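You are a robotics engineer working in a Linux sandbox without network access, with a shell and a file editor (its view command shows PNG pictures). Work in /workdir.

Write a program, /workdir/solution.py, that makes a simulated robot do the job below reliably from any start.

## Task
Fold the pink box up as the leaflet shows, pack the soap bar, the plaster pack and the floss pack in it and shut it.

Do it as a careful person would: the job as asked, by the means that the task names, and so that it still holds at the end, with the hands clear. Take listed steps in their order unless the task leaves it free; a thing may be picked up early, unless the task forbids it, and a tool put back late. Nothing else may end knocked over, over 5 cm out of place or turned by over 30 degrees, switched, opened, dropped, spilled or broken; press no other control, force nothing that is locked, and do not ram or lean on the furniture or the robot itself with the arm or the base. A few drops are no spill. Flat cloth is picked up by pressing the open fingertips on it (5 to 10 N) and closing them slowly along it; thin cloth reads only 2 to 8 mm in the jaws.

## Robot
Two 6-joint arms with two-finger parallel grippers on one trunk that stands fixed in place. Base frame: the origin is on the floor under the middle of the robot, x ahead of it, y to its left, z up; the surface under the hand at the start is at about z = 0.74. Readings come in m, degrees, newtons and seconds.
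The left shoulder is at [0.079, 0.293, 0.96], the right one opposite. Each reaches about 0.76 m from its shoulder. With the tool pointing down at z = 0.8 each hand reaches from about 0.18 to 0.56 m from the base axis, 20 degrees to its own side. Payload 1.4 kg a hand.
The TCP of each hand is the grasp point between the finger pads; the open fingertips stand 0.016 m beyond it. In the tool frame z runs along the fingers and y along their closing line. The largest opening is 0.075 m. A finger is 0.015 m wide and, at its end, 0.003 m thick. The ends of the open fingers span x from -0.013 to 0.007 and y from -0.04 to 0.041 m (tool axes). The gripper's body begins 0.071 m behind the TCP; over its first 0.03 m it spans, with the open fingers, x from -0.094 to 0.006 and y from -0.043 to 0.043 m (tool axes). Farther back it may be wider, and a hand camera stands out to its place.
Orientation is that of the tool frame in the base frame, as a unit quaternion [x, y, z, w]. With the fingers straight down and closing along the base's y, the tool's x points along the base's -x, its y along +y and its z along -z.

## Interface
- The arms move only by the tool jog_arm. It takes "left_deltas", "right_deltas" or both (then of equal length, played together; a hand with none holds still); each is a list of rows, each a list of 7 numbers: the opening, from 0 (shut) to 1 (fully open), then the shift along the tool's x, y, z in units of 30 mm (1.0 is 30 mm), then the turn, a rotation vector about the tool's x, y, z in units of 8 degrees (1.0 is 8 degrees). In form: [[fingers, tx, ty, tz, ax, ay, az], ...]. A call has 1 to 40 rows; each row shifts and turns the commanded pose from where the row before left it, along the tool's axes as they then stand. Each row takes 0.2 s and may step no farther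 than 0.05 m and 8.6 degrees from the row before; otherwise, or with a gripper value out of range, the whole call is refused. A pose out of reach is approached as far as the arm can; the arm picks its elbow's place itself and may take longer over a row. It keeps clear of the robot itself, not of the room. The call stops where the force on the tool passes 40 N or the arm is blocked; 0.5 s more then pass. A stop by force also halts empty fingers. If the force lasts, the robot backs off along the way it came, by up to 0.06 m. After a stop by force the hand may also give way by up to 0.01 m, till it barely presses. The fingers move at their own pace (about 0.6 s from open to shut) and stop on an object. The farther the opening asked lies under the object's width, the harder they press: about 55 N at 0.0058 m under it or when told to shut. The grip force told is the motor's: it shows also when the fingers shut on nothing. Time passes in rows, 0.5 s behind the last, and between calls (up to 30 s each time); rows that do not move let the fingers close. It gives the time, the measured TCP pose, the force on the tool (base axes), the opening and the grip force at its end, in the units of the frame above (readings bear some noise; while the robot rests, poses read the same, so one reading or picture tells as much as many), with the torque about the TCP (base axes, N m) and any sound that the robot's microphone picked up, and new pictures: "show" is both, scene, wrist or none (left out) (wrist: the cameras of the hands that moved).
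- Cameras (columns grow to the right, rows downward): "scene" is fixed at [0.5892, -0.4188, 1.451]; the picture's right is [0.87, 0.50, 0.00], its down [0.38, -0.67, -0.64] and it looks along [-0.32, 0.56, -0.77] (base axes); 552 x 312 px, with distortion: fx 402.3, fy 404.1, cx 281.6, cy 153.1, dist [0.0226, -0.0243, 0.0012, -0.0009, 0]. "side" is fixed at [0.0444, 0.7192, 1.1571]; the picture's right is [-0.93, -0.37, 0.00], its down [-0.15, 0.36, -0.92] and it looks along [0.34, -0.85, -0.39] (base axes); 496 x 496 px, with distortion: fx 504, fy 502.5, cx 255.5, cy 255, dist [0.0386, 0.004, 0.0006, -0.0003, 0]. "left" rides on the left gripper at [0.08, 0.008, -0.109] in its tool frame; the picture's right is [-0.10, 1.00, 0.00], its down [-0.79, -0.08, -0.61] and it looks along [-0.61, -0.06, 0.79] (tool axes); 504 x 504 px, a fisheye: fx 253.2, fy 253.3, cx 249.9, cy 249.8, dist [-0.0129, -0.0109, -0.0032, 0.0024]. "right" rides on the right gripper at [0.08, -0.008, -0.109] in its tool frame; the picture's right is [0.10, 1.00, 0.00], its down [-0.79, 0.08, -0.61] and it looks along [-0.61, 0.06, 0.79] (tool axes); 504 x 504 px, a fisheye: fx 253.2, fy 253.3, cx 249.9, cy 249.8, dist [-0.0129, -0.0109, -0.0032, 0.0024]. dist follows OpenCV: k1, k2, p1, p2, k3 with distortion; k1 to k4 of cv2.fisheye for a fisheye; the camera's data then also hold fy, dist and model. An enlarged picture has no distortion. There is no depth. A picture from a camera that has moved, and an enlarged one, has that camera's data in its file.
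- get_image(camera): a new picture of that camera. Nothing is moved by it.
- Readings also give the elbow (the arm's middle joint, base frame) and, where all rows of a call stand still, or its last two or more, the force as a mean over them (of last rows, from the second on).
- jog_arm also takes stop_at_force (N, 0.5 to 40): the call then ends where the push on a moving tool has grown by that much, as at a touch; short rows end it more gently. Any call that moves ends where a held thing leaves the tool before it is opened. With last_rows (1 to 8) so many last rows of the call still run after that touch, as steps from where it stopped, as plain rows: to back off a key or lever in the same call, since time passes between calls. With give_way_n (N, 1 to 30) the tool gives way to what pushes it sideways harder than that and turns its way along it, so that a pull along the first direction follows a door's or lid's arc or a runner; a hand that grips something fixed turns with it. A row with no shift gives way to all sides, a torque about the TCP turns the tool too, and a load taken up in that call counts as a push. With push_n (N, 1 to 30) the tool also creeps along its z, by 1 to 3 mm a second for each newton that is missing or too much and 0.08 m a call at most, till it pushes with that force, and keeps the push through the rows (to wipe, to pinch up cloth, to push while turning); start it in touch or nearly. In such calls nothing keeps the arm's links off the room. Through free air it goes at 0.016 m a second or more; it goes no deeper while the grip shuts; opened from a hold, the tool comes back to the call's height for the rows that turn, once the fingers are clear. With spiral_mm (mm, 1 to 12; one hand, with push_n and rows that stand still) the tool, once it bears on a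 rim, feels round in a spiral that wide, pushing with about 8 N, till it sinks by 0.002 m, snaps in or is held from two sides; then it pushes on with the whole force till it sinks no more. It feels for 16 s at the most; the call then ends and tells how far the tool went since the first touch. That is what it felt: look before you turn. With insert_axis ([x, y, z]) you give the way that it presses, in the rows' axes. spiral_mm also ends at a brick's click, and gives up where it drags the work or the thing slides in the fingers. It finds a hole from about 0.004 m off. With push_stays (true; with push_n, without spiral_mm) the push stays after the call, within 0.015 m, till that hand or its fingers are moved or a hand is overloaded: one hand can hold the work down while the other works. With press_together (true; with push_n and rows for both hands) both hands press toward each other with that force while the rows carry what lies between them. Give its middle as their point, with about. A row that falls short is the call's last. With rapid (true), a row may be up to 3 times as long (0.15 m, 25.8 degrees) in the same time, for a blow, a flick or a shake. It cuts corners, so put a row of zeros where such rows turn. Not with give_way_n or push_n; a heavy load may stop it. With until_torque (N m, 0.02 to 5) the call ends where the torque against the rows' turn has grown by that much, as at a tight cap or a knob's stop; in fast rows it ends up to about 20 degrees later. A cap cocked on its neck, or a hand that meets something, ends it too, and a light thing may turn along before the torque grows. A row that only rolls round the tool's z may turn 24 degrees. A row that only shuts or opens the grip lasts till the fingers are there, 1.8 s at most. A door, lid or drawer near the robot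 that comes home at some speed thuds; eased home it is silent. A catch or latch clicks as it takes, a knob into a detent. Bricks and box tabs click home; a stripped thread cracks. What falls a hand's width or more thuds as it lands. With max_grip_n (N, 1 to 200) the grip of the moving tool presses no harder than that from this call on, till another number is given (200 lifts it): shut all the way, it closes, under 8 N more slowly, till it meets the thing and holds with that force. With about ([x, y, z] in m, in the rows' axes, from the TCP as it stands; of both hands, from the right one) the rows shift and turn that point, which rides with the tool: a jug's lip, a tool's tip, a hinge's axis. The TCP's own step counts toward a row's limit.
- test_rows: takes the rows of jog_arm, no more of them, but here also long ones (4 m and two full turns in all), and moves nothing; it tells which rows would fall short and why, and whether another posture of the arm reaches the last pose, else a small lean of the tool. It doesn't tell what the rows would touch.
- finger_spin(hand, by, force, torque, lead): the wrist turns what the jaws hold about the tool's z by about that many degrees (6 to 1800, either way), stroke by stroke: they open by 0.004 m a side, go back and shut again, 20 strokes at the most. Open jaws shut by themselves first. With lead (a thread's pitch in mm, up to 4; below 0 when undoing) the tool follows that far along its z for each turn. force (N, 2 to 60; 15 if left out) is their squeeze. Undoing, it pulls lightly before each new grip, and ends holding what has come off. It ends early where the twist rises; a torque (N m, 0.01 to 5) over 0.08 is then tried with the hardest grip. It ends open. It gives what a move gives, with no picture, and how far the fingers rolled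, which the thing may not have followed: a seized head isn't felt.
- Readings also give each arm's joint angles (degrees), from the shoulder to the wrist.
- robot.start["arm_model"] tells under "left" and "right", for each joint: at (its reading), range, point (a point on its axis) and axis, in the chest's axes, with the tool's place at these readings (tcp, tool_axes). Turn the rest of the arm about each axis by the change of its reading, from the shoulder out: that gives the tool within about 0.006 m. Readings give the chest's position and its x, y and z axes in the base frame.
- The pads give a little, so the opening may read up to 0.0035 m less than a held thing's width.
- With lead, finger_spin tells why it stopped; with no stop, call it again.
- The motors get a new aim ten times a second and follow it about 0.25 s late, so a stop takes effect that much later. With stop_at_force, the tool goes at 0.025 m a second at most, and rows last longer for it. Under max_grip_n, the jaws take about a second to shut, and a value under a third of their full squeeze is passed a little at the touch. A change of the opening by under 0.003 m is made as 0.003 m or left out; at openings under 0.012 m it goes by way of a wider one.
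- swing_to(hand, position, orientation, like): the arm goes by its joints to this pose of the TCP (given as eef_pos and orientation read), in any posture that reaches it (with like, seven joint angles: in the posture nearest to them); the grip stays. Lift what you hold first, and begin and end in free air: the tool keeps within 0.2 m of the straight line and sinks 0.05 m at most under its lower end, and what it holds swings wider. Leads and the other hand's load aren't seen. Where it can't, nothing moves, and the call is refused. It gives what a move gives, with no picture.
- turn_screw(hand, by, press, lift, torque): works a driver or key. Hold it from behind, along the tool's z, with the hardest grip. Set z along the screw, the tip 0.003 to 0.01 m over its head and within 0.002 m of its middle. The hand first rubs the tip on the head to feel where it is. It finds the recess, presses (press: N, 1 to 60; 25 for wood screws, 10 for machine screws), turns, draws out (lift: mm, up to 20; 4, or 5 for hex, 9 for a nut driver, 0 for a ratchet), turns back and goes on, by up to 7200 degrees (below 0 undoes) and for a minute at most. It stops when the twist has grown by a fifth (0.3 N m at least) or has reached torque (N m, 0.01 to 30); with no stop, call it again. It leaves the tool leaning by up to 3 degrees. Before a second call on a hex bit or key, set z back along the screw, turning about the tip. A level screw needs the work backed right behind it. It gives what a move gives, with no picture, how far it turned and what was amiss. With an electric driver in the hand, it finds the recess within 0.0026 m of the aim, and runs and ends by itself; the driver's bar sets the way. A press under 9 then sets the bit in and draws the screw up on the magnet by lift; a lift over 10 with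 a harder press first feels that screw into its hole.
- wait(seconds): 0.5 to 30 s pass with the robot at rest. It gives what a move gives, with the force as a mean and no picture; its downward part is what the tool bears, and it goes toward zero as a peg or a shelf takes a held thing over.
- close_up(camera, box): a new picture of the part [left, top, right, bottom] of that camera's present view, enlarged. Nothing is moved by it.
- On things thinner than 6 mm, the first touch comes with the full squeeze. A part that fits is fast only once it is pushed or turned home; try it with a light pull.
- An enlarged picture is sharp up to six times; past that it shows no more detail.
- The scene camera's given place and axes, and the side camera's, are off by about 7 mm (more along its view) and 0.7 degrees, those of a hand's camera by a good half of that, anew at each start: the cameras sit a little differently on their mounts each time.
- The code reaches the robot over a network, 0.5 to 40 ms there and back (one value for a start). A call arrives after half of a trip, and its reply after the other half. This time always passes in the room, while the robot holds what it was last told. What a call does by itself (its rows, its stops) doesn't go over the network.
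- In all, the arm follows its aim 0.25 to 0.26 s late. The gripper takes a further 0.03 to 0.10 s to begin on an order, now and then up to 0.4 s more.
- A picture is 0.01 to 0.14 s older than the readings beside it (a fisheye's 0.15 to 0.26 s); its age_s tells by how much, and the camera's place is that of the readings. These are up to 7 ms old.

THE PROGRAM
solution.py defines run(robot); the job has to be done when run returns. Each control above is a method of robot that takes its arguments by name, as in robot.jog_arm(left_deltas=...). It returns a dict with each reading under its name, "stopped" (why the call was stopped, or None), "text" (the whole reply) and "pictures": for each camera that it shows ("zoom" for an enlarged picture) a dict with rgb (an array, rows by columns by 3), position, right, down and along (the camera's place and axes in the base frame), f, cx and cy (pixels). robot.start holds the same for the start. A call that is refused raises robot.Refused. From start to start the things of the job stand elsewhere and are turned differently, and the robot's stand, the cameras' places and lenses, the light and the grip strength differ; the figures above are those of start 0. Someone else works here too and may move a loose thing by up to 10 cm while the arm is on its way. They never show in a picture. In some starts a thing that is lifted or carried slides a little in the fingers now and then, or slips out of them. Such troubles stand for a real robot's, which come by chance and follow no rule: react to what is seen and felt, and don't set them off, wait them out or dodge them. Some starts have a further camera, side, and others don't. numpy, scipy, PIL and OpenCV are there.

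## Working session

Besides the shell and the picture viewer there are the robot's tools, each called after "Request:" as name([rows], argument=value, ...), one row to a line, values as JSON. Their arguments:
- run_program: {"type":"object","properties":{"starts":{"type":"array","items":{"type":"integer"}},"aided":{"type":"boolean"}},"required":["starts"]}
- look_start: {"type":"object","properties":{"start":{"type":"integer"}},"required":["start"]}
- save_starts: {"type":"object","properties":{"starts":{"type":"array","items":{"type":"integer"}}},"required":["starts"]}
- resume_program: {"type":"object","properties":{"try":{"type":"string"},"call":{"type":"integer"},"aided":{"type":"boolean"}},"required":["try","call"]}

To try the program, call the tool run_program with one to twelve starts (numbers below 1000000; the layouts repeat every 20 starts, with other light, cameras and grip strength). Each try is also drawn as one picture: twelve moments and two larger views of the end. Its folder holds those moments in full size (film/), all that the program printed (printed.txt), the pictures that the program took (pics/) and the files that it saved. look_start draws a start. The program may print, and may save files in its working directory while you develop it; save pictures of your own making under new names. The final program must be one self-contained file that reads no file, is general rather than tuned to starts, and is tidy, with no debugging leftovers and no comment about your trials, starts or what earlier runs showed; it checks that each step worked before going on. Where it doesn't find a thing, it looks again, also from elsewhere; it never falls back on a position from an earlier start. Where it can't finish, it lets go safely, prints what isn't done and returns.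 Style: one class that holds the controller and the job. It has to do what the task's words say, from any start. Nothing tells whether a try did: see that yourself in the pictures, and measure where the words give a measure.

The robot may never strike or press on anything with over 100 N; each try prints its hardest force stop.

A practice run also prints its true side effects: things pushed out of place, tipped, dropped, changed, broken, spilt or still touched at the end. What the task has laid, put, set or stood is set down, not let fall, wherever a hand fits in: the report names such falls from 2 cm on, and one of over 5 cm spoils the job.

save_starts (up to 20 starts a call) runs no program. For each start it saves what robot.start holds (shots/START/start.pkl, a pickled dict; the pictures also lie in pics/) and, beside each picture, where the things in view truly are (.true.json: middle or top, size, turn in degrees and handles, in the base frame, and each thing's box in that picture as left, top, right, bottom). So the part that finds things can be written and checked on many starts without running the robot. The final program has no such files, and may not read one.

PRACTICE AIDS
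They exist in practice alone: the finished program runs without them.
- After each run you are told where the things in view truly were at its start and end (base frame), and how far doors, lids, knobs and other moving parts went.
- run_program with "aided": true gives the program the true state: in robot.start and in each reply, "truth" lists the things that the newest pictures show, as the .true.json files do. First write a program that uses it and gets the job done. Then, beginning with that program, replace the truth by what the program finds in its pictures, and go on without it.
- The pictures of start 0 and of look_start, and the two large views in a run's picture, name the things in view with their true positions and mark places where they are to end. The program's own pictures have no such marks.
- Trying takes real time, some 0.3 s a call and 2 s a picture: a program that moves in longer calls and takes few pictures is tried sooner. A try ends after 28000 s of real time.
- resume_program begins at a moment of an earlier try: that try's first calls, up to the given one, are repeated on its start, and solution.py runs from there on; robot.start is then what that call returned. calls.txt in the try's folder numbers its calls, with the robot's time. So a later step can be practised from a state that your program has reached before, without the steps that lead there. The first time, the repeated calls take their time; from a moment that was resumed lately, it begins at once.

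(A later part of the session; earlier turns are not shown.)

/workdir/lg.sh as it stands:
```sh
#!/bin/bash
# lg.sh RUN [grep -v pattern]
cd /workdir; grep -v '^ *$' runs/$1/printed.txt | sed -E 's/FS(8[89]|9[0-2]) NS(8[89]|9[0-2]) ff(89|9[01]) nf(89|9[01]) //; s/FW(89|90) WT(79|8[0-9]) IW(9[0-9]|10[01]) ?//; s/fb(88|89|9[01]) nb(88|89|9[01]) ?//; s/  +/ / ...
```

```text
truly, parts that move: pink box back wall turns from 90 (shut) to 0 (open) degrees: -0 at the start, -1 to 90.7 on the way, 87.6 at the end; pink box lid turns from 90 (shut) to 0 (open) degrees: -0 at the start, -0.4 to 94.9 on the way, 94.9 at the end; pink box left back ear turns from 90 (shut) to 0 (open) degrees: 0 at the start, -3.4 to 164.4 on the way, 89.8 at the end; pink box left front ear turns from 90 (shut) to 0 (open) degrees: -0 at the start, -3.4 to 165.3 on the way, 89.6 at the end; pink box right back ear turns from 90 (shut) to 0 (open) degrees: 0 at the start, -1.8 to 166.5 on the way, 89.5 at the end; pink box left lid wing turns from 90 (shut) to 0 (open) degrees: 0 at the start, 0 to 157.4 on the way, 91.7 at the end; pink box right lid wing turns from 90 (shut) to 0 (open) degrees: 0 at the start, 0 to 159.8 on the way, 93.1 at the end; pink box left side turns from 90 (shut) to 0 (open) degrees: 0 at the start, 0 to 136.2 on the way, 89.7 at the end

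start 77: the program ran to its end; ended at 1793 s after 1288 calls; force stops 3, the hardest at 40 N; side effects: none; picture: runs/077_start77/film.png
truly, at the start (base frame, m): pink box middle [0.322, -0.004, 0.741], turned 10.0 degrees; soap bar middle [0.502, 0.074, 0.75], turned -99.0 degrees; pink box inside top [0.322, -0.002, 0.743], turned 10.0 degrees; plaster pack middle [0.51, -0.026, 0.749], turned -94.0 degrees; floss pack middle [0.47, -0.231, 0.749], turned -68.0 degrees; pink box wall top middle [0.345, -0.136, 0.741], turned to -0.0 degrees (shut 90.0, open 0.0); pink box front wall middle [0.34, -0.109, 0.741], turned to -0.0 degrees (shut 90.0, open 0.0); pink box inner wall middle [0.349, -0.163, 0.741], turned to 0.0 degrees (shut 90.0, open 0.0); pink box back wall middle [0.304, 0.101, 0.741], turned to -0.0 degrees (shut 90.0, open 0.0); pink box left front ear middle [0.231, -0.129, 0.741], turned to -0.0 degrees (shut 90.0, open 0.0); pink box left back ear middle [0.195, 0.081, 0.741], turned to 0.0 degrees (shut 90.0, open 0.0); pink box left side middle [0.212, -0.023, 0.741], turned to 0.0 degrees (shut 90.0, open 0.0); pink box lid middle [0.287, 0.2, 0.741], turned to 0.0 degrees (shut 90.0, open 0.0); pink box left lid wing middle [0.187, 0.186, 0.741], turned to 0.0 degrees (shut 90.0, open 0.0); pink box right front ear middle [0.45, -0.091, 0.741], turned to -0.0 degrees (shut 90.0, open 0.0); pink box right back ear middle [0.413, 0.119, 0.741], turned to 0.0 degrees (shut 90.0, open 0.0)
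truly, at the end (base frame, m): pink box middle [0.346, -0.039, 0.741], turned 0.0 degrees; soap bar middle [0.515, 0.079, 0.75], turned -86.0 degrees; pink box inside top [0.346, -0.038, 0.743], turned 0.0 degrees; plaster pack middle [0.528, -0.015, 0.749], turned -87.0 degrees; floss pack middle [0.495, -0.229, 0.749], turned -68.0 degrees; pink box lid flap middle [0.347, 0.19, 0.895], turned to 60.4 degrees (shut 90.0, open 0.0); thread guard middle [0.323, -0.487, 0.756], turned 0.0 degrees; thread guard middle [0.237, -0.487, 0.762], turned 0.0 degrees; pink box left lid wing middle [0.265, 0.127, 0.841], turned to 92.4 degrees (shut 90.0, open 0.0); pink box lid middle [0.347, 0.136, 0.825], turned to 0.2 degrees (shut 90.0, open 0.0); guard board middle [0.28, -0.53, 0.752], turned -90.0 degrees; spare wheel middle [0.44, -0.47, 0.752], turned 0.0 degrees; pink box right lid wing middle [0.428, 0.126, 0.841], turned to 91.3 degrees (shut 90.0, open 0.0); thread guard middle [0.323, -0.573, 0.756], turned 0.0 degrees; thread guard middle [0.237, -0.573, 0.762], turned 0.0 degrees; pink box wall top middle [0.346, -0.118, 0.791], turned to 80.4 degrees (shut 90.0, open 0.0)
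truly, parts that move: pink box wall top turns from 90 (shut) to 0 (open) degrees: -0 at the start, -0.4 to 81.1 on the way, 80.4 at the end; pink box front wall turns from 90 (shut) to 0 (open) degrees: -0 at the start, -0.1 to 90.6 on the way, 89.5 at the end; pink box inner wall turns from 90 (shut) to 0 (open) degrees: 0 at the start, -0.1 to 127.2 on the way, 98.7 at the end; pink box back wall turns from 90 (shut) to 0 (open) degrees: -0 at the start, -0.8 to 90.6 on the way, 41.2 at the end; pink box left front ear turns from 90 (shut) to 0 (open) degrees: -0 at the start, -5.5 to 166 on the way, 89.6 at the end; pink box left back ear turns from 90 (shut) to 0 (open) degrees: 0 at the start, -5.5 to 162.5 on the way, 92.1 at the end; pink box left side turns from 90 (shut) to 0 (open) degrees: 0 at the start, 0 to 137.2 on the way, 88.7 at the end; pink box lid turns from 90 (shut) to 0 (open) degrees: 0 at the start, -0.4 to 11.7 on the way, 0.2 at the end

start 78: the program ran to its end; ended at 1383 s after 856 calls; force stops 1, the hardest at 40 N; side effects: none; picture: runs/077_start78/film.png
truly, at the start (base frame, m): pink box middle [0.352, 0.038, 0.741], turned 6.0 degrees; soap bar middle [0.553, 0.132, 0.75], turned -90.0 degrees; pink box inside top [0.352, 0.039, 0.743], turned 6.0 degrees; plaster pack middle [0.556, 0.004, 0.749], turned -99.0 degrees; floss pack middle [0.537, -0.106, 0.749], turned -109.0 degrees; pink box back wall middle [0.341, 0.143, 0.741], turned to -0.0 degrees (shut 90.0, open 0.0); pink box inner wall middle [0.368, -0.123, 0.741], turned to 0.0 degrees (shut 90.0, open 0.0); pink box wall top middle [0.366, -0.096, 0.741], turned to -0.0 degrees (shut 90.0, open 0.0); pink box front wall middle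 [0.363, -0.068, 0.741], turned to -0.0 degrees (shut 90.0, open 0.0); pink box left front ear middle [0.252, -0.081, 0.741], turned to -0.0 degrees (shut 90.0, open 0.0); pink box left back ear middle [0.23, 0.131, 0.741], turned to 0.0 degrees (shut 90.0, open 0.0); pink box left side middle [0.241, 0.026, 0.741], turned to 0.0 degrees (shut 90.0, open 0.0); pink box lid middle [0.33, 0.244, 0.741], turned to 0.0 degrees (shut 90.0, open 0.0); pink box right back ear middle [0.451, 0.154, 0.741], turned to 0.0 degrees (shut 90.0, open 0.0); pink box left lid wing middle [0.23, 0.237, 0.741], turned to 0.0 degrees (shut 90.0, open 0.0); pink box right side middle [0.462, 0.049, 0.741], turned to 0.0 degrees (shut 90.0, open 0.0)
truly, at the end (base frame, m): pink box middle [0.364, -0.038, 0.741], turned -1.0 degrees; soap bar middle [0.359, 0.004, 0.753], turned -1.0 degrees; pink box inside top [0.364, -0.037, 0.743], turned -1.0 degrees; plaster pack middle [0.331, -0.065, 0.752], turned 179.0 degrees; floss pack middle [0.401, -0.067, 0.752], turned -90.0 degrees; thread guard middle [0.287, -0.437, 0.762], turned 0.0 degrees; thread guard middle [0.373, -0.437, 0.756], turned 0.0 degrees; guard board middle [0.33, -0.48, 0.752], turned -90.0 degrees; thread guard middle [0.287, -0.523, 0.762], turned 0.0 degrees; thread guard middle [0.373, -0.523, 0.756], turned 0.0 degrees; spare wheel middle [0.49, -0.42, 0.752], turned 0.0 degrees; pink box wall top middle [0.363, -0.117, 0.791], turned to 79.0 degrees (shut 90.0, open 0.0); pink box left front ear middle [0.306, -0.116, 0.766], turned to 89.6 degrees (shut 90.0, open 0.0); pink box front wall middle [0.363, -0.12, 0.766], turned to 89.5 degrees (shut 90.0, open 0.0); pink box inner wall middle [0.363, -0.113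, 0.768], turned to 100.0 degrees (shut 90.0, open 0.0); pink box lid flap middle [0.363, -0.108, 0.764], turned to 84.9 degrees (shut 90.0, open 0.0)
truly, parts that move: pink box back wall turns from 90 (shut) to 0 (open) degrees: -0 at the start, -1.2 to 90.7 on the way, 87.6 at the end; pink box inner wall turns from 90 (shut) to 0 (open) degrees: 0 at the start, 0 to 126.4 on the way, 100 at the end; pink box wall top turns from 90 (shut) to 0 (open) degrees: -0 at the start, -0.4 to 80.8 on the way, 79 at the end; pink box front wall turns from 90 (shut) to 0 (open) degrees: -0 at the start, -0.1 to 90.8 on the way, 89.5 at the end; pink box left front ear turns from 90 (shut) to 0 (open) degrees: -0 at the start, -3.8 to 165.7 on the way, 89.6 at the end; pink box left back ear turns from 90 (shut) to 0 (open) degrees: 0 at the start, -3.8 to 164.3 on the way, 89.8 at the end; pink box left side turns from 90 (shut) to 0 (open) degrees: 0 at the start, 0 to 136.4 on the way, 89.7 at the end; pink box lid turns from 90 (shut) to 0 (open) degrees: 0 at the start, -0.3 to 94.9 on the way, 94.9 at the end

start 79: the program ran to its end; ended at 1334 s after 853 calls; force stops 1, the hardest at 40 N; side effects: none; picture: runs/077_start79/film.png
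truly, at the start (base frame, m): pink box middle [0.319, 0.059, 0.741], turned 11.0 degrees; soap bar middle [0.499, 0.205, 0.75], turned 111.0 degrees; pink box inside top [0.319, 0.061, 0.743], turned 11.0 degrees; plaster pack middle [0.512, 0.072, 0.749], turned -91.0 degrees; floss pack middle [0.508, -0.044, 0.749], turned -74.0 degrees; pink box left front ear middle [0.23, -0.067, 0.741], turned to -0.0 degrees (shut 90.0, open 0.0); pink box front wall middle [0.339, -0.045, 0.741], turned to -0.0 degrees (shut 90.0, open 0.0); pink box wall top middle [0.344, -0.073, 0.741], turned to -0.0 degrees (shut 90.0, open 0.0); pink box inner wall middle [0.349, -0.1, 0.741], turned to 0.0 degrees (shut 90.0, open 0.0); pink box back wall middle [0.299, 0.164, 0.741], turned to -0.0 degrees (shut 90.0, open 0.0); pink box left side middle [0.21, 0.038, 0.741], turned to 0.0 degrees (shut 90.0, open 0.0); pink box left back ear middle [0.19, 0.142, 0.741], turned to 0.0 degrees (shut 90.0, open 0.0); pink box lid middle [0.28, 0.263, 0.741], turned to 0.0 degrees (shut 90.0, open 0.0); pink box right back ear middle [0.408, 0.184, 0.741], turned to 0.0 degrees (shut 90.0, open 0.0); pink box left lid wing middle [0.18, 0.247, 0.741], turned to 0.0 degrees (shut 90.0, open 0.0); pink box right lid wing middle [0.378, 0.285, 0.741], turned to 0.0 degrees (shut 90.0, open 0.0)
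truly, at the end (base frame, m): pink box middle [0.351, -0.045, 0.741], turned 3.0 degrees; soap bar middle [0.346, -0.003, 0.753], turned -177.0 degrees; pink box inside top [0.351, -0.044, 0.743], turned 3.0 degrees; plaster pack middle [0.314, -0.076, 0.752], turned 5.0 degrees; floss pack middle [0.391, -0.071, 0.752], turned -176.0 degrees; thread guard middle [0.323, -0.387, 0.756], turned 0.0 degrees; thread guard middle [0.237, -0.387, 0.762], turned 0.0 degrees; guard board middle [0.28, -0.43, 0.752], turned -90.0 degrees; thread guard middle [0.323, -0.473, 0.756], turned 0.0 degrees; thread guard middle [0.237, -0.473, 0.762], turned 0.0 degrees; spare wheel middle [0.44, -0.37, 0.752], turned 0.0 degrees; spare wheel middle [0.44, -0.495, 0.752], turned 0.0 degrees; pink box wall top middle [0.356, -0.124, 0.791], turned to 79.2 degrees (shut 90.0, open 0.0); pink box left front ear middle [0.299, -0.127, 0.766], turned to 89.6 degrees (shut 90.0, open 0.0); pink box front wall middle [0.356, -0.127, 0.766], turned to 89.5 degrees (shut 90.0, open 0.0); pink box inner wall middle [0.356, -0.12, 0.768], turned to 99.8 degrees (shut 90.0, open 0.0)
truly, parts that move: pink box left front ear turns from 90 (shut) to 0 (open) degrees: -0 at the start, -2.4 to 165.9 on the way, 89.6 at the end; pink box front wall turns from 90 (shut) to 0 (open) degrees: -0 at the start, -0.1 to 90.8 on the way, 89.5 at the end; pink box wall top turns from 90 (shut) to 0 (open) degrees: -0 at the start, -0.2 to 81.2 on the way, 79.2 at the end; pink box inner wall turns from 90 (shut) to 0 (open) degrees: 0 at the start, -0.2 to 126.5 on the way, 99.8 at the end; pink box back wall turns from 90 (shut) to 0 (open) degrees: -0 at the start, -1.1 to 90.7 on the way, 87.6 at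 the end; pink box left side turns from 90 (shut) to 0 (open) degrees: 0 at the start, 0 to 135.6 on the way, 89.7 at the end; pink box left back ear turns from 90 (shut) to 0 (open) degrees: 0 at the start, -2.4 to 164.2 on the way, 89.8 at the end; pink box lid turns from 90 (shut) to 0 (open) degrees: 0 at the start, -0.3 to 94.9 on the way, 94.9 at the end

start 64: the program ran to its end; ended at 1447 s after 851 calls; force stops 0; side effects: none; picture: runs/077_start64/film.png
truly, at the start (base frame, m): pink box middle [0.481, -0.008, 0.741], turned 10.0 degrees; soap bar middle [0.652, 0.114, 0.75], turned -86.0 degrees; pink box inside top [0.48, -0.007, 0.743], turned 10.0 degrees; plaster pack middle [0.661, 0.0, 0.749], turned -90.0 degrees; floss pack middle [0.661, -0.11, 0.749], turned -88.0 degrees; pink box left lid wing middle [0.346, 0.182, 0.741], turned to 0.0 degrees (shut 90.0, open 0.0); pink box left back ear middle [0.354, 0.077, 0.741], turned to 0.0 degrees (shut 90.0, open 0.0); pink box left front ear middle [0.389, -0.133, 0.741], turned to -0.0 degrees (shut 90.0, open 0.0); pink box lid middle [0.446, 0.196, 0.741], turned to 0.0 degrees (shut 90.0, open 0.0); pink box left side middle [0.371, -0.027, 0.741], turned to 0.0 degrees (shut 90.0, open 0.0); pink box back wall middle [0.463, 0.096, 0.741], turned to -0.0 degrees (shut 90.0, open 0.0); pink box lid flap middle [0.43, 0.291, 0.741], turned to 0.0 degrees (shut 90.0, open 0.0); pink box front wall middle [0.499, -0.113, 0.741], turned to -0.0 degrees (shut 90.0, open 0.0); pink box wall top middle [0.503, -0.141, 0.741], turned to -0.0 degrees (shut 90.0, open 0.0); pink box inner wall middle [0.508, -0.168, 0.741], turned to 0.0 degrees (shut 90.0, open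 0.0); pink box right lid wing middle [0.545, 0.216, 0.741], turned to 0.0 degrees (shut 90.0, open 0.0)
truly, at the end (base frame, m): pink box middle [0.396, -0.038, 0.741], turned -1.0 degrees; soap bar middle [0.394, 0.007, 0.753], turned -2.0 degrees; pink box inside top [0.396, -0.036, 0.743], turned -1.0 degrees; plaster pack middle [0.36, -0.066, 0.752], turned 179.0 degrees; floss pack middle [0.435, -0.065, 0.752], turned -88.0 degrees; thread guard middle [0.387, -0.437, 0.762], turned 0.0 degrees; thread guard middle [0.387, -0.523, 0.762], turned 0.0 degrees; guard board middle [0.43, -0.48, 0.752], turned -90.0 degrees; thread guard middle [0.473, -0.437, 0.756], turned 0.0 degrees; pink box wall top middle [0.395, -0.116, 0.791], turned to 79.8 degrees (shut 90.0, open 0.0); pink box left front ear middle [0.337, -0.115, 0.766], turned to 89.6 degrees (shut 90.0, open 0.0); thread guard middle [0.473, -0.523, 0.756], turned 0.0 degrees; pink box front wall middle [0.395, -0.12, 0.766], turned to 89.5 degrees (shut 90.0, open 0.0); pink box inner wall middle [0.395, -0.112, 0.768], turned to 99.2 degrees (shut 90.0, open 0.0); pink box lid flap middle [0.395, -0.108, 0.764], turned to 84.9 degrees (shut 90.0, open 0.0); pink box right front ear middle [0.452, -0.117, 0.766], turned to 89.6 degrees (shut 90.0, open 0.0)
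truly, parts that move: pink box left lid wing turns from 90 (shut) to 0 (open) degrees: 0 at the start, 0 to 159.6 on the way, 93 at the end; pink box left back ear turns from 90 (shut) to 0 (open) degrees: 0 at the start, -5.2 to 162.1 on the way, 89.7 at the end; pink box left front ear turns from 90 (shut) to 0 (open) degrees: -0 at the start, -5.2 to 165.8 on the way, 89.6 at the end; pink box lid turns from 90 (shut) to 0 (open) degrees: 0 at the start, -0.4 to 94.9 on the way, 94.9 at the end; pink box left side turns from 90 (shut) to 0 (open) degrees: 0 at the start, 0 to 137.1 on the way, 89.7 at the end; pink box back wall turns from 90 (shut) to 0 (open) degrees: -0 at the start, -1 to 90.7 on the way, 87.6 at the end; pink box lid flap turns from 90 (shut) to 0 (open) degrees: 0 at the start, 0 to 104.1 on the way, 84.9 at the end; pink box front wall turns from 90 (shut) to 0 (open) degrees: -0 at the start, -0.1 to 90.8 on the way, 89.5 at the end

start 65: the program ran to its end; ended at 1266 s after 792 calls; force stops 0; side effects: none; picture: runs/077_start65/film.png
truly, at the start (base frame, m): pink box middle [0.329, -0.015, 0.741], turned 7.0 degrees; soap bar middle [0.549, 0.208, 0.75], turned 98.0 degrees; pink box inside top [0.329, -0.014, 0.743], turned 7.0 degrees; plaster pack middle [0.529, 0.059, 0.749], turned -75.0 degrees; floss pack middle [0.548, -0.097, 0.749], turned -102.0 degrees; pink box front wall middle [0.342, -0.121, 0.741], turned to -0.0 degrees (shut 90.0, open 0.0); pink box wall top middle [0.345, -0.149, 0.741], turned to -0.0 degrees (shut 90.0, open 0.0); pink box inner wall middle [0.349, -0.176, 0.741], turned to 0.0 degrees (shut 90.0, open 0.0); pink box left front ear middle [0.232, -0.136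, 0.741], turned to -0.0 degrees (shut 90.0, open 0.0); pink box left side middle [0.219, -0.029, 0.741], turned to 0.0 degrees (shut 90.0, open 0.0); pink box right front ear middle [0.452, -0.109, 0.741], turned to -0.0 degrees (shut 90.0, open 0.0); pink box lid middle [0.304, 0.19, 0.741], turned to 0.0 degrees (shut 90.0, open 0.0); pink box back wall middle [0.316, 0.09, 0.741], turned to -0.0 degrees (shut 90.0, open 0.0); pink box right side middle [0.439, -0.002, 0.741], turned to 0.0 degrees (shut 90.0, open 0.0); pink box left lid wing middle [0.203, 0.181, 0.741], turned to 0.0 degrees (shut 90.0, open 0.0); pink box right lid wing middle [0.403, 0.206, 0.741], turned to 0.0 degrees (shut 90.0, open 0.0)
truly, at the end (base frame, m): pink box middle [0.369, -0.042, 0.741], turned -1.0 degrees; soap bar middle [0.364, 0.001, 0.753], turned -180.0 degrees; pink box inside top [0.369, -0.041, 0.743], turned -1.0 degrees; plaster pack middle [0.326, -0.073, 0.752], turned 0.0 degrees; floss pack middle [0.406, -0.072, 0.752], turned 179.0 degrees; thread guard middle [0.287, -0.437, 0.762], turned 0.0 degrees; thread guard middle [0.373, -0.437, 0.756], turned 0.0 degrees; guard board middle [0.33, -0.48, 0.752], turned -90.0 degrees; thread guard middle [0.287, -0.523, 0.762], turned 0.0 degrees; thread guard middle [0.373, -0.523, 0.756], turned 0.0 degrees; spare wheel middle [0.49, -0.42, 0.752], turned 0.0 degrees; pink box wall top middle [0.368, -0.121, 0.791], turned to 81.7 degrees (shut 90.0, open 0.0); pink box left front ear middle [0.311, -0.12, 0.766], turned to 89.6 degrees (shut 90.0, open 0.0); pink box front wall middle [0.368, -0.124, 0.766], turned to 89.5 degrees (shut 90.0, open 0.0); pink box inner wall middle [0.368, -0.117, 0.767], turned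 to 97.4 degrees (shut 90.0, open 0.0); pink box lid flap middle [0.368, -0.112, 0.764], turned to 84.8 degrees (shut 90.0, open 0.0)
truly, parts that move: pink box front wall turns from 90 (shut) to 0 (open) degrees: -0 at the start, -0.1 to 90.8 on the way, 89.5 at the end; pink box wall top turns from 90 (shut) to 0 (open) degrees: -0 at the start, -0.4 to 82.4 on the way, 81.7 at the end; pink box inner wall turns from 90 (shut) to 0 (open) degrees: 0 at the start, -0.1 to 127.9 on the way, 97.4 at the end; pink box left front ear turns from 90 (shut) to 0 (open) degrees: -0 at the start, -4 to 165.1 on the way, 89.6 at the end; pink box left side turns from 90 (shut) to 0 (open) degrees: 0 at the start, 0 to 136.5 on the way, 89.7 at the end; pink box right front ear turns from 90 (shut) to 0 (open) degrees: -0 at the start, -1.2 to 166.2 on the way, 89.6 at the end; pink box lid turns from 90 (shut) to 0 (open) degrees: 0 at the start, -0.2 to 94.9 on the way, 94.9 at the end; pink box back wall turns from 90 (shut) to 0 (open) degrees: -0 at the start, -0.7 to 90.7 on the way, 87.6 at the end

start 69: the program ran to its end; ended at 1265 s after 793 calls; force stops 0; side effects: none; picture: runs/077_start69/film.png
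truly, at the start (base frame, m): pink box middle [0.413, -0.05, 0.741], turned 0.0 degrees; soap bar middle [0.602, 0.194, 0.75], turned -98.0 degrees; pink box inside top [0.413, -0.048, 0.743], turned 0.0 degrees; plaster pack middle [0.596, 0.064, 0.749], turned -96.0 degrees; floss pack middle [0.607, -0.034, 0.749], turned -93.0 degrees; pink box left side middle [0.302, -0.05, 0.741], turned to 0.0 degrees (shut 90.0, open 0.0); pink box left front ear middle [0.302, -0.158, 0.741], turned to -0.0 degrees (shut 90.0, open 0.0); pink box front wall middle [0.413, -0.156, 0.741], turned to -0.0 degrees (shut 90.0, open 0.0); pink box wall top middle [0.413, -0.184, 0.741], turned to -0.0 degrees (shut 90.0, open 0.0); pink box inner wall middle [0.413, -0.212, 0.741], turned to 0.0 degrees (shut 90.0, open 0.0); pink box left back ear middle [0.302, 0.056, 0.741], turned to 0.0 degrees (shut 90.0, open 0.0); pink box left lid wing middle [0.312, 0.16, 0.741], turned to 0.0 degrees (shut 90.0, open 0.0); pink box back wall middle [0.413, 0.056, 0.741], turned to -0.0 degrees (shut 90.0, open 0.0); pink box right side middle [0.524, -0.05, 0.741], turned to 0.0 degrees (shut 90.0, open 0.0); pink box right front ear middle [0.524, -0.157, 0.741], turned to -0.0 degrees (shut 90.0, open 0.0); pink box lid middle [0.413, 0.157, 0.741], turned to 0.0 degrees (shut 90.0, open 0.0)
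truly, at the end (base frame, m): pink box middle [0.36, -0.044, 0.741], turned -1.0 degrees; soap bar middle [0.355, -0.001, 0.753], turned -1.0 degrees; pink box inside top [0.36, -0.042, 0.743], turned -1.0 degrees; plaster pack middle [0.326, -0.065, 0.752], turned 0.0 degrees; floss pack middle [0.395, -0.073, 0.752], turned -91.0 degrees; thread guard middle [0.337, -0.387, 0.762], turned 0.0 degrees; thread guard middle [0.337, -0.473, 0.762], turned 0.0 degrees; guard board middle [0.38, -0.43, 0.752], turned -90.0 degrees; thread guard middle [0.423, -0.387, 0.756], turned 0.0 degrees; thread guard middle [0.423, -0.473, 0.756], turned 0.0 degrees; pink box wall top middle [0.359, -0.122, 0.791], turned to 80.0 degrees (shut 90.0, open 0.0); pink box left front ear middle [0.301, -0.121, 0.766], turned to 89.6 degrees (shut 90.0, open 0.0); pink box front wall middle [0.359, -0.126, 0.766], turned to 89.5 degrees (shut 90.0, open 0.0); pink box inner wall middle [0.359, -0.118, 0.768], turned to 99.1 degrees (shut 90.0, open 0.0); pink box lid flap middle [0.359, -0.114, 0.764], turned to 84.8 degrees (shut 90.0, open 0.0); spare wheel middle [0.54, -0.37, 0.752], turned 0.0 degrees
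truly, parts that move: pink box left side turns from 90 (shut) to 0 (open) degrees: 0 at the start, 0 to 136.7 on the way, 89.7 at the end; pink box left front ear turns from 90 (shut) to 0 (open) degrees: -0 at the start, -4.4 to 164.7 on the way, 89.6 at the end; pink box front wall turns from 90 (shut) to 0 (open) degrees: -0 at the start, -0.1 to 90.6 on the way, 89.5 at the end; pink box wall top turns from 90 (shut) to 0 (open) degrees: -0 at the start, -0.3 to 80.4 on the way, 80 at the end; pink box inner wall turns from 90 (shut) to 0 (open) degrees: 0 at the start, -0.1 to 126.9 on the way, 99.1 at the end; pink box left back ear turns from 90 (shut) to 0 (open) degrees: 0 at the start, -4.4 to 162.2 on the way, 89.7 at the end; pink box left lid wing turns from 90 (shut) to 0 (open) degrees: 0 at the start, 0 to 156.1 on the way, 90.5 at the end; pink box back wall turns from 90 (shut) to 0 (open) degrees: -0 at the start, -0.6 to 90.7 on the way, 87.6 at the end

start 72: the program ran to its end; ended at 1264 s after 795 calls; force stops 0; side effects: none; picture: runs/077_start72/film.png
truly, at the start (base frame, m): pink box middle [0.296, -0.041, 0.741], turned -4.0 degrees; soap bar middle [0.505, 0.155, 0.75], turned -89.0 degrees; pink box inside top [0.296, -0.039, 0.743], turned -4.0 degrees; plaster pack middle [0.479, 0.058, 0.749], turned -95.0 degrees; floss pack middle [0.494, -0.128, 0.749], turned -88.0 degrees; pink box lid middle [0.311, 0.166, 0.741], turned to 0.0 degrees (shut 90.0, open 0.0); pink box right lid wing middle [0.412, 0.162, 0.741], turned to 0.0 degrees (shut 90.0, open 0.0); pink box right front ear middle [0.399, -0.156, 0.741], turned to -0.0 degrees (shut 90.0, open 0.0); pink box wall top middle [0.287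, -0.175, 0.741], turned to -0.0 degrees (shut 90.0, open 0.0); pink box inner wall middle [0.285, -0.202, 0.741], turned to 0.0 degrees (shut 90.0, open 0.0); pink box front wall middle [0.289, -0.147, 0.741], turned to -0.0 degrees (shut 90.0, open 0.0); pink box lid flap middle [0.318, 0.262, 0.741], turned to 0.0 degrees (shut 90.0, open 0.0); pink box back wall middle [0.304, 0.065, 0.741], turned to -0.0 degrees (shut 90.0, open 0.0); pink box right back ear middle [0.415, 0.057, 0.741], turned to 0.0 degrees (shut 90.0, open 0.0); pink box right side middle [0.407, -0.049, 0.741], turned to 0.0 degrees (shut 90.0, open 0.0); pink box left lid wing middle [0.211, 0.176, 0.741], turned to 0.0 degrees (shut 90.0, open 0.0)
truly, at the end (base frame, m): pink box middle [0.345, -0.037, 0.741], turned -1.0 degrees; soap bar middle [0.344, 0.004, 0.753], turned -1.0 degrees; pink box inside top [0.345, -0.035, 0.743], turned -1.0 degrees; plaster pack middle [0.311, -0.06, 0.752], turned -1.0 degrees; floss pack middle [0.382, -0.066, 0.752], turned 179.0 degrees; thread guard middle [0.323, -0.437, 0.756], turned 0.0 degrees; thread guard middle [0.237, -0.437, 0.762], turned 0.0 degrees; guard board middle [0.28, -0.48, 0.752], turned -90.0 degrees; thread guard middle [0.323, -0.523, 0.756], turned 0.0 degrees; thread guard middle [0.237, -0.523, 0.762], turned 0.0 degrees; spare wheel middle [0.44, -0.42, 0.752], turned 0.0 degrees; pink box wall top middle [0.344, -0.115, 0.791], turned to 80.3 degrees (shut 90.0, open 0.0); pink box left front ear middle [0.287, -0.115, 0.766], turned to 89.6 degrees (shut 90.0, open 0.0); pink box front wall middle [0.344, -0.119, 0.766], turned to 89.5 degrees (shut 90.0, open 0.0); spare wheel middle [0.44, -0.545, 0.752],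 turned 0.0 degrees; pink box inner wall middle [0.345, -0.112, 0.768], turned to 98.8 degrees (shut 90.0, open 0.0)
truly, parts that move: pink box lid turns from 90 (shut) to 0 (open) degrees: 0 at the start, -0.3 to 94.9 on the way, 94.9 at the end; pink box right lid wing turns from 90 (shut) to 0 (open) degrees: 0 at the start, 0 to 157.5 on the way, 91.9 at the end; pink box right front ear turns from 90 (shut) to 0 (open) degrees: -0 at the start, -3.2 to 163.1 on the way, 89.6 at the end; pink box wall top turns from 90 (shut) to 0 (open) degrees: -0 at the start, -0.3 to 81.2 on the way, 80.3 at the end; pink box inner wall turns from 90 (shut) to 0 (open) degrees: 0 at the start, -0.1 to 126.7 on the way, 98.8 at the end; pink box front wall turns from 90 (shut) to 0 (open) degrees: -0 at the start, -0.1 to 90.7 on the way, 89.5 at the end; pink box lid flap turns from 90 (shut) to 0 (open) degrees: 0 at the start, 0 to 109.3 on the way, 84.9 at the end; pink box back wall turns from 90 (shut) to 0 (open) degrees: -0 at the start, -0.8 to 90.7 on the way, 87.6 at the end

start 73: the program ran to its end; ended at 348 s after 220 calls; force stops 1, the hardest at 40 N; side effects: none; picture: runs/077_start73/film.png
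truly, at the start (base frame, m): pink box middle [0.444, -0.187, 0.741], turned 15.0 degrees; soap bar middle [0.65, 0.018, 0.75], turned -101.0 degrees; pink box inside top [0.444, -0.185, 0.743], turned 15.0 degrees; plaster pack middle [0.644, 0.134, 0.749], turned 22.0 degrees; floss pack middle [0.633, -0.109, 0.749], turned -99.0 degrees; pink box lid flap middle [0.363, 0.106, 0.741], turned to 0.0 degrees (shut 90.0, open 0.0); pink box left side middle [0.337, -0.217, 0.741], turned to 0.0 degrees (shut 90.0, open 0.0); pink box lid middle [0.389, 0.013, 0.741], turned to -0.0 degrees (shut 90.0, open 0.0); pink box left lid wing middle [0.291, -0.011, 0.741], turned to 0.0 degrees (shut 90.0, open 0.0); pink box left back ear middle [0.309, -0.115, 0.741], turned to 0.0 degrees (shut 90.0, open 0.0); pink box left front ear middle [0.366, -0.32, 0.741], turned to -0.0 degrees (shut 90.0, open 0.0); pink box right lid wing middle [0.485, 0.043, 0.741], turned to 0.0 degrees (shut 90.0, open 0.0); pink box back wall middle [0.416, -0.085, 0.741], turned to -0.0 degrees (shut 90.0, open 0.0); pink box front wall middle [0.472, -0.29, 0.741], turned to -0.0 degrees (shut 90.0, open 0.0); pink box wall top middle [0.48, -0.316, 0.741], turned to -0.0 degrees (shut 90.0, open 0.0); pink box inner wall middle [0.487, -0.343, 0.741], turned to -0.0 degrees (shut 90.0, open 0.0)
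truly, at the end (base frame, m): pink box middle [0.47, -0.167, 0.742], turned 24.0 degrees; soap bar middle [0.65, 0.018, 0.75], turned -101.0 degrees; pink box inside top [0.469, -0.165, 0.743], turned 24.0 degrees; plaster pack middle [0.644, 0.134, 0.749], turned 22.0 degrees; floss pack middle [0.633, -0.109, 0.749], turned -99.0 degrees; pink box left front ear middle [0.414, -0.309, 0.75], turned to 0.1 degrees (shut 90.0, open 0.0); pink box left side middle [0.37, -0.211, 0.75], turned to 20.9 degrees (shut 90.0, open 0.0); pink box front wall middle [0.513, -0.264, 0.742], turned to 0.2 degrees (shut 90.0, open 0.0); pink box wall top middle [0.524, -0.289, 0.742], turned to -0.0 degrees (shut 90.0, open 0.0); pink box inner wall middle [0.536, -0.314, 0.742], turned to -0.0 degrees (shut 90.0, open 0.0); pink box left back ear middle [0.327, -0.115, 0.75], turned to 0.1 degrees (shut 90.0, open 0.0); pink box back wall middle [0.426, -0.07, 0.742], turned to 0.0 degrees (shut 90.0, open 0.0); pink box right front ear middle [0.615, -0.219, 0.742], turned to 0.0 degrees (shut 90.0, open 0.0); pink box right side middle [0.571, -0.121, 0.742], turned to 0.1 degrees (shut 90.0, open 0.0); thread guard middle [0.387, -0.537, 0.762], turned 0.0 degrees; thread guard middle [0.473, -0.537, 0.756], turned 0.0 degrees
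truly, parts that move: pink box lid flap turns from 90 (shut) to 0 (open) degrees: 0 at the start, 0 to 0 on the way, 0 at the end; pink box left side turns from 90 (shut) to 0 (open) degrees: 0 at the start, 0 to 48.6 on the way, 20.9 at the end; pink box lid turns from 90 (shut) to 0 (open) degrees: -0 at the start, -0 to -0 on the way, -0 at the end; pink box left lid wing turns from 90 (shut) to 0 (open) degrees: 0 at the start, 0 to 0.3 on the way, 0.3 at the end; pink box left back ear turns from 90 (shut) to 0 (open) degrees: 0 at the start, 0 to 0.1 on the way, 0.1 at the end; pink box left front ear turns from 90 (shut) to 0 (open) degrees: -0 at the start, -0 to 0.1 on the way, 0.1 at the end; pink box right lid wing turns from 90 (shut) to 0 (open) degrees: 0 at the start, 0 to 0 on the way, 0 at the end; pink box back wall turns from 90 (shut) to 0 (open) degrees: -0 at the start, -0 to 1.4 on the way, 0 at the end

start 60: the program ran to its end; ended at 1471 s after 916 calls; force stops 1, the hardest at 40 N; side effects: none; picture: runs/077_start60/film.png
truly, at the start (base frame, m): pink box middle [0.306, -0.026, 0.741], turned 0.0 degrees; soap bar middle [0.489, 0.173, 0.75], turned 87.0 degrees; pink box inside top [0.306, -0.024, 0.743], turned 0.0 degrees; plaster pack middle [0.505, -0.013, 0.749], turned -90.0 degrees; floss pack middle [0.5, -0.121, 0.749], turned -112.0 degrees; pink box inner wall middle [0.307, -0.187, 0.741], turned to 0.0 degrees (shut 90.0, open 0.0); pink box wall top middle [0.307, -0.16, 0.741], turned to -0.0 degrees (shut 90.0, open 0.0); pink box back wall middle [0.305, 0.081, 0.741], turned to -0.0 degrees (shut 90.0, open 0.0); pink box front wall middle [0.307, -0.132, 0.741], turned to -0.0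 degrees (shut 90.0, open 0.0); pink box lid middle [0.305, 0.182, 0.741], turned to 0.0 degrees (shut 90.0, open 0.0); pink box right front ear middle [0.418, -0.132, 0.741], turned to -0.0 degrees (shut 90.0, open 0.0); pink box right back ear middle [0.416, 0.081, 0.741], turned to 0.0 degrees (shut 90.0, open 0.0); pink box right lid wing middle [0.406, 0.185, 0.741], turned to 0.0 degrees (shut 90.0, open 0.0); pink box left lid wing middle [0.204, 0.184, 0.741], turned to 0.0 degrees (shut 90.0, open 0.0); pink box left back ear middle [0.194, 0.079, 0.741], turned to 0.0 degrees (shut 90.0, open 0.0); pink box left front ear middle [0.196, -0.134, 0.741], turned to -0.0 degrees (shut 90.0, open 0.0)
truly, at the end (base frame, m): pink box middle [0.325, -0.043, 0.741], turned -4.0 degrees; soap bar middle [0.499, 0.084, 0.75], turned 88.0 degrees; pink box inside top [0.325, -0.042, 0.743], turned -4.0 degrees; plaster pack middle [0.488, -0.014, 0.763], turned -86.0 degrees; floss pack middle [0.5, -0.121, 0.749], turned -112.0 degrees; pink box lid flap middle [0.342, 0.189, 0.891], turned to 59.8 degrees (shut 90.0, open 0.0); thread guard middle [0.237, -0.387, 0.762], turned 0.0 degrees; thread guard middle [0.323, -0.387, 0.756], turned 0.0 degrees; guard board middle [0.28, -0.43, 0.752], turned -90.0 degrees; thread guard middle [0.237, -0.473, 0.762], turned 0.0 degrees; thread guard middle [0.323, -0.473, 0.756], turned 0.0 degrees; pink box left lid wing middle [0.256, 0.13, 0.839], turned to 91.5 degrees (shut 90.0, open 0.0); pink box lid middle [0.338, 0.134, 0.822], turned to -0.3 degrees (shut 90.0, open 0.0); spare wheel middle [0.44, -0.37, 0.752], turned 0.0 degrees; pink box right lid wing middle [0.419, 0.118, 0.839], turned to 91.1 degrees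 (shut 90.0, open 0.0); spare wheel middle [0.44, -0.495, 0.752], turned 0.0 degrees
truly, parts that move: pink box inner wall turns from 90 (shut) to 0 (open) degrees: 0 at the start, 0 to 125.4 on the way, 96.6 at the end; pink box wall top turns from 90 (shut) to 0 (open) degrees: -0 at the start, -0.3 to 83.2 on the way, 82.5 at the end; pink box back wall turns from 90 (shut) to 0 (open) degrees: -0 at the start, -0.9 to 90.6 on the way, 40.1 at the end; pink box front wall turns from 90 (shut) to 0 (open) degrees: -0 at the start, -0.1 to 90.6 on the way, 89.5 at the end; pink box lid turns from 90 (shut) to 0 (open) degrees: 0 at the start, -0.3 to 11.8 on the way, -0.3 at the end; pink box right front ear turns from 90 (shut) to 0 (open) degrees: -0 at the start, -2.6 to 162.7 on the way, 89.6 at the end; pink box right back ear turns from 90 (shut) to 0 (open) degrees: 0 at the start, -2.6 to 165.3 on the way, 93.9 at the end; pink box right lid wing turns from 90 (shut) to 0 (open) degrees: 0 at the start, 0 to 155.3 on the way, 91.1 at the end
```

```bash
cd /workdir; for n in 74 75 76 78 79 64 65 69 72; do echo "== $n"; W=170 ./lg.sh 077_start$n | grep -E 'Mishap|DONE|force on|blocked|out of reach' | grep -v 'held thing' | sed -E 's/box\(.*(stopped|hand out)/\1/' | cut -c1-150; done; echo; echo == 73; W=220 ./lg.sh 077_start73 | grep -v 'held thing' | tail -n +12 | head -60
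```

```text
== 74
127.9 #82 jaws: R[104.7 -59.2 3.3] w53.0 g0 F[1 1 1] stopped in row 1 (right hand): the force on the tool passed its limit at 40 N (the readings
609.2 #400 jaws: R[-58.4 -75. 28.4] w15.2 g1 F[0 1 2] hand out of reach, approached as far as the arm can: row 1 (row 
Mishap: the box is not where it was.
Mishap: the box is not in sight.
DONE
== 75
1049.1 #656 press_on: R[-1.3 187.8 7.9] w0.0 g40 F[1 1 1] stopped in row 18 (right hand): the arm was blocked; the commanded
DONE
== 76
111.2 #70 pinch_lift: R[111.1 -55.5 17.6] w39.4 g0 F[0 -1 1] stopped in row 3 (right hand): the arm was blocked (hand on something outside); the 
145.8 #92 pinch_lift: R[106.5 -56.3 16.2] w36.2 g0 F[-1 -1 1] stopped in row 3 (right hand): the arm was blocked (hand on something outside); the
Mishap: the near side does not stay up.
DONE
== 78
291.3 #182 pinch_lift: R[-105.8 -56. 8.9] w51.6 g0 F[1 0 2] stopped in row 4 (right hand): the force on the tool passed its limit 
Mishap: the box is not where it was.
691.2 #441 jaws: R[-56.4 -75.4 23.5] w18.6 g0 F[2 0 1] hand out of reach, approached as far as the arm can: row 1 (row 1: the arm can'
Mishap: the box is not where it was.
DONE
== 79
315.0 #205 pinch_lift: R[-104.8 -54.9 10.5] w60.9 g0 F[0 1 0] stopped in row 5 (right hand): the force on the tool passed its limi
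DONE
== 64
DONE
== 65
DONE
== 69
DONE
== 72
DONE

== 73
 look #48 left look_down: m[0] err[4.6 -5.7 0. ] -0.5 hand[0.5 -1. -0.8]
 look #52 right look_down: m[1] err[4.5 -5.8 0. ] -0.5 hand[-0.9 -0.3 0.2]
 look #55 right look_down: m[0] err[4.2 -6. 0. ] -0.5 hand[-0.6 -0.7 0.4]
soap(660 8 77) true(650 18 750 -101 t0) plas(652 127 22) true(644 134 749 22 t0) flos(635 -115 -10) true(633 -109 749 -99 t0)
 82.5 #56 CKPT cal: box(444 -187 15.0 t0) 
 look #59 right pinch_lift: m[1] err[4.3 -6.2 0. ] -0.5 hand[0.9 0.3 0.6]
 look #73 right start_fold: m[1] err[4.1 -6.2 0. ] -0.3 hand[1. 0.4 -0. ]
 look #76 right pinch_lift: m[2] err[4. -6.3 0. ] -0.4 hand[-0.2 -0.1 0.2]
 look #95 right start_fold: m[1] err[3.1 -6.6 0. ] -1.3 hand[-0. -0.1 0.3]
 look #98 right pinch_lift: m[1] err[3.9 -7.1 0. ] -1.4 NS-2 hand[-0.1 0.8 0.1]
 look #113 right start_fold: m[10] err[-4.3 -15.6 0. ] -1.6 NS+25 hand[-2.9 -0.7 -1. ]
 look #118 left press_on: m[76, 82] err[4.2 -9.6 0. ] -0.8 NS+8 hand[-1.2 -1.9 2. ]
193.8 #120 press_on: L[-14.6 52.1 6.6] w0.0 g42 F[0 -1 1] box(456 -175 19.0 t0) NS10 stopped in row 19 (left hand): the arm was blocked (hand on something outside); the commanded pose is now the measured one
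 look #125 left press_on: m[67, 67] err[5.4 -7.5 0. ] -0.6 NS+2 hand[1.3 0.4 -0.3]
 look #132 right overfold: m[2] err[5. -7.7 0. ] -0.7 NS+2 hand[1. 0.3 0.3]
 look #147 right fold_sides: m[17] err[-3.7 -14.4 0. ] -2.5 NS+38 hand[0.3 0. -0.1]
235.0 #148 MISHAP Failed ['fold_sides', 'crease', 'crease']: box(466 -169 24.0 t0) NS12
Mishap: the near side does not stay up.
 find_box #164 err[4. -5.8 0. ] -1.4
 look #167 right pinch_lift: m[0] err[4.1 -7.1 0. ] -1.3 hand[-0.6 0.3 -0.1]
 look #187 right start_fold: m[0] err[3.1 -7.3 0. ] -0.9 hand[0.1 -0.2 0.4]
 look #192 left press_on: m[80, 80] err[3.9 -7.8 0. ] -1.1 hand[-0.5 -0.1 -0.9]
315.4 #194 press_on: L[-12.4 52.3 4.3] w0.0 g42 F[1 -2 1] box(470 -167 24.0 t0) NS21 stopped in row 19 (left hand): the arm was blocked (hand on something outside); the commanded pose is now the measured one
 look #199 left press_on: m[71, 71] err[3.1 -6.9 0. ] -1.0 hand[-0.4 0.3 -0.7]
326.8 #203 MISHAP Failed ['fold_sides', 'crease', 'crease', 'overfold', 'travel', 'raised', 'leaning']: box(470 -167 24.0 t0) NS21
Mishap: the right arm cannot reach [0.394, -0.273, 0.861].
Mishap: the right arm cannot reach [0.408, -0.284, 0.941].
Mishap: the right arm cannot reach [0.415, -0.3, 0.94].
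Mishap: the right arm cannot reach [0.415, -0.299, 0.94].
NOT DONE sides
```

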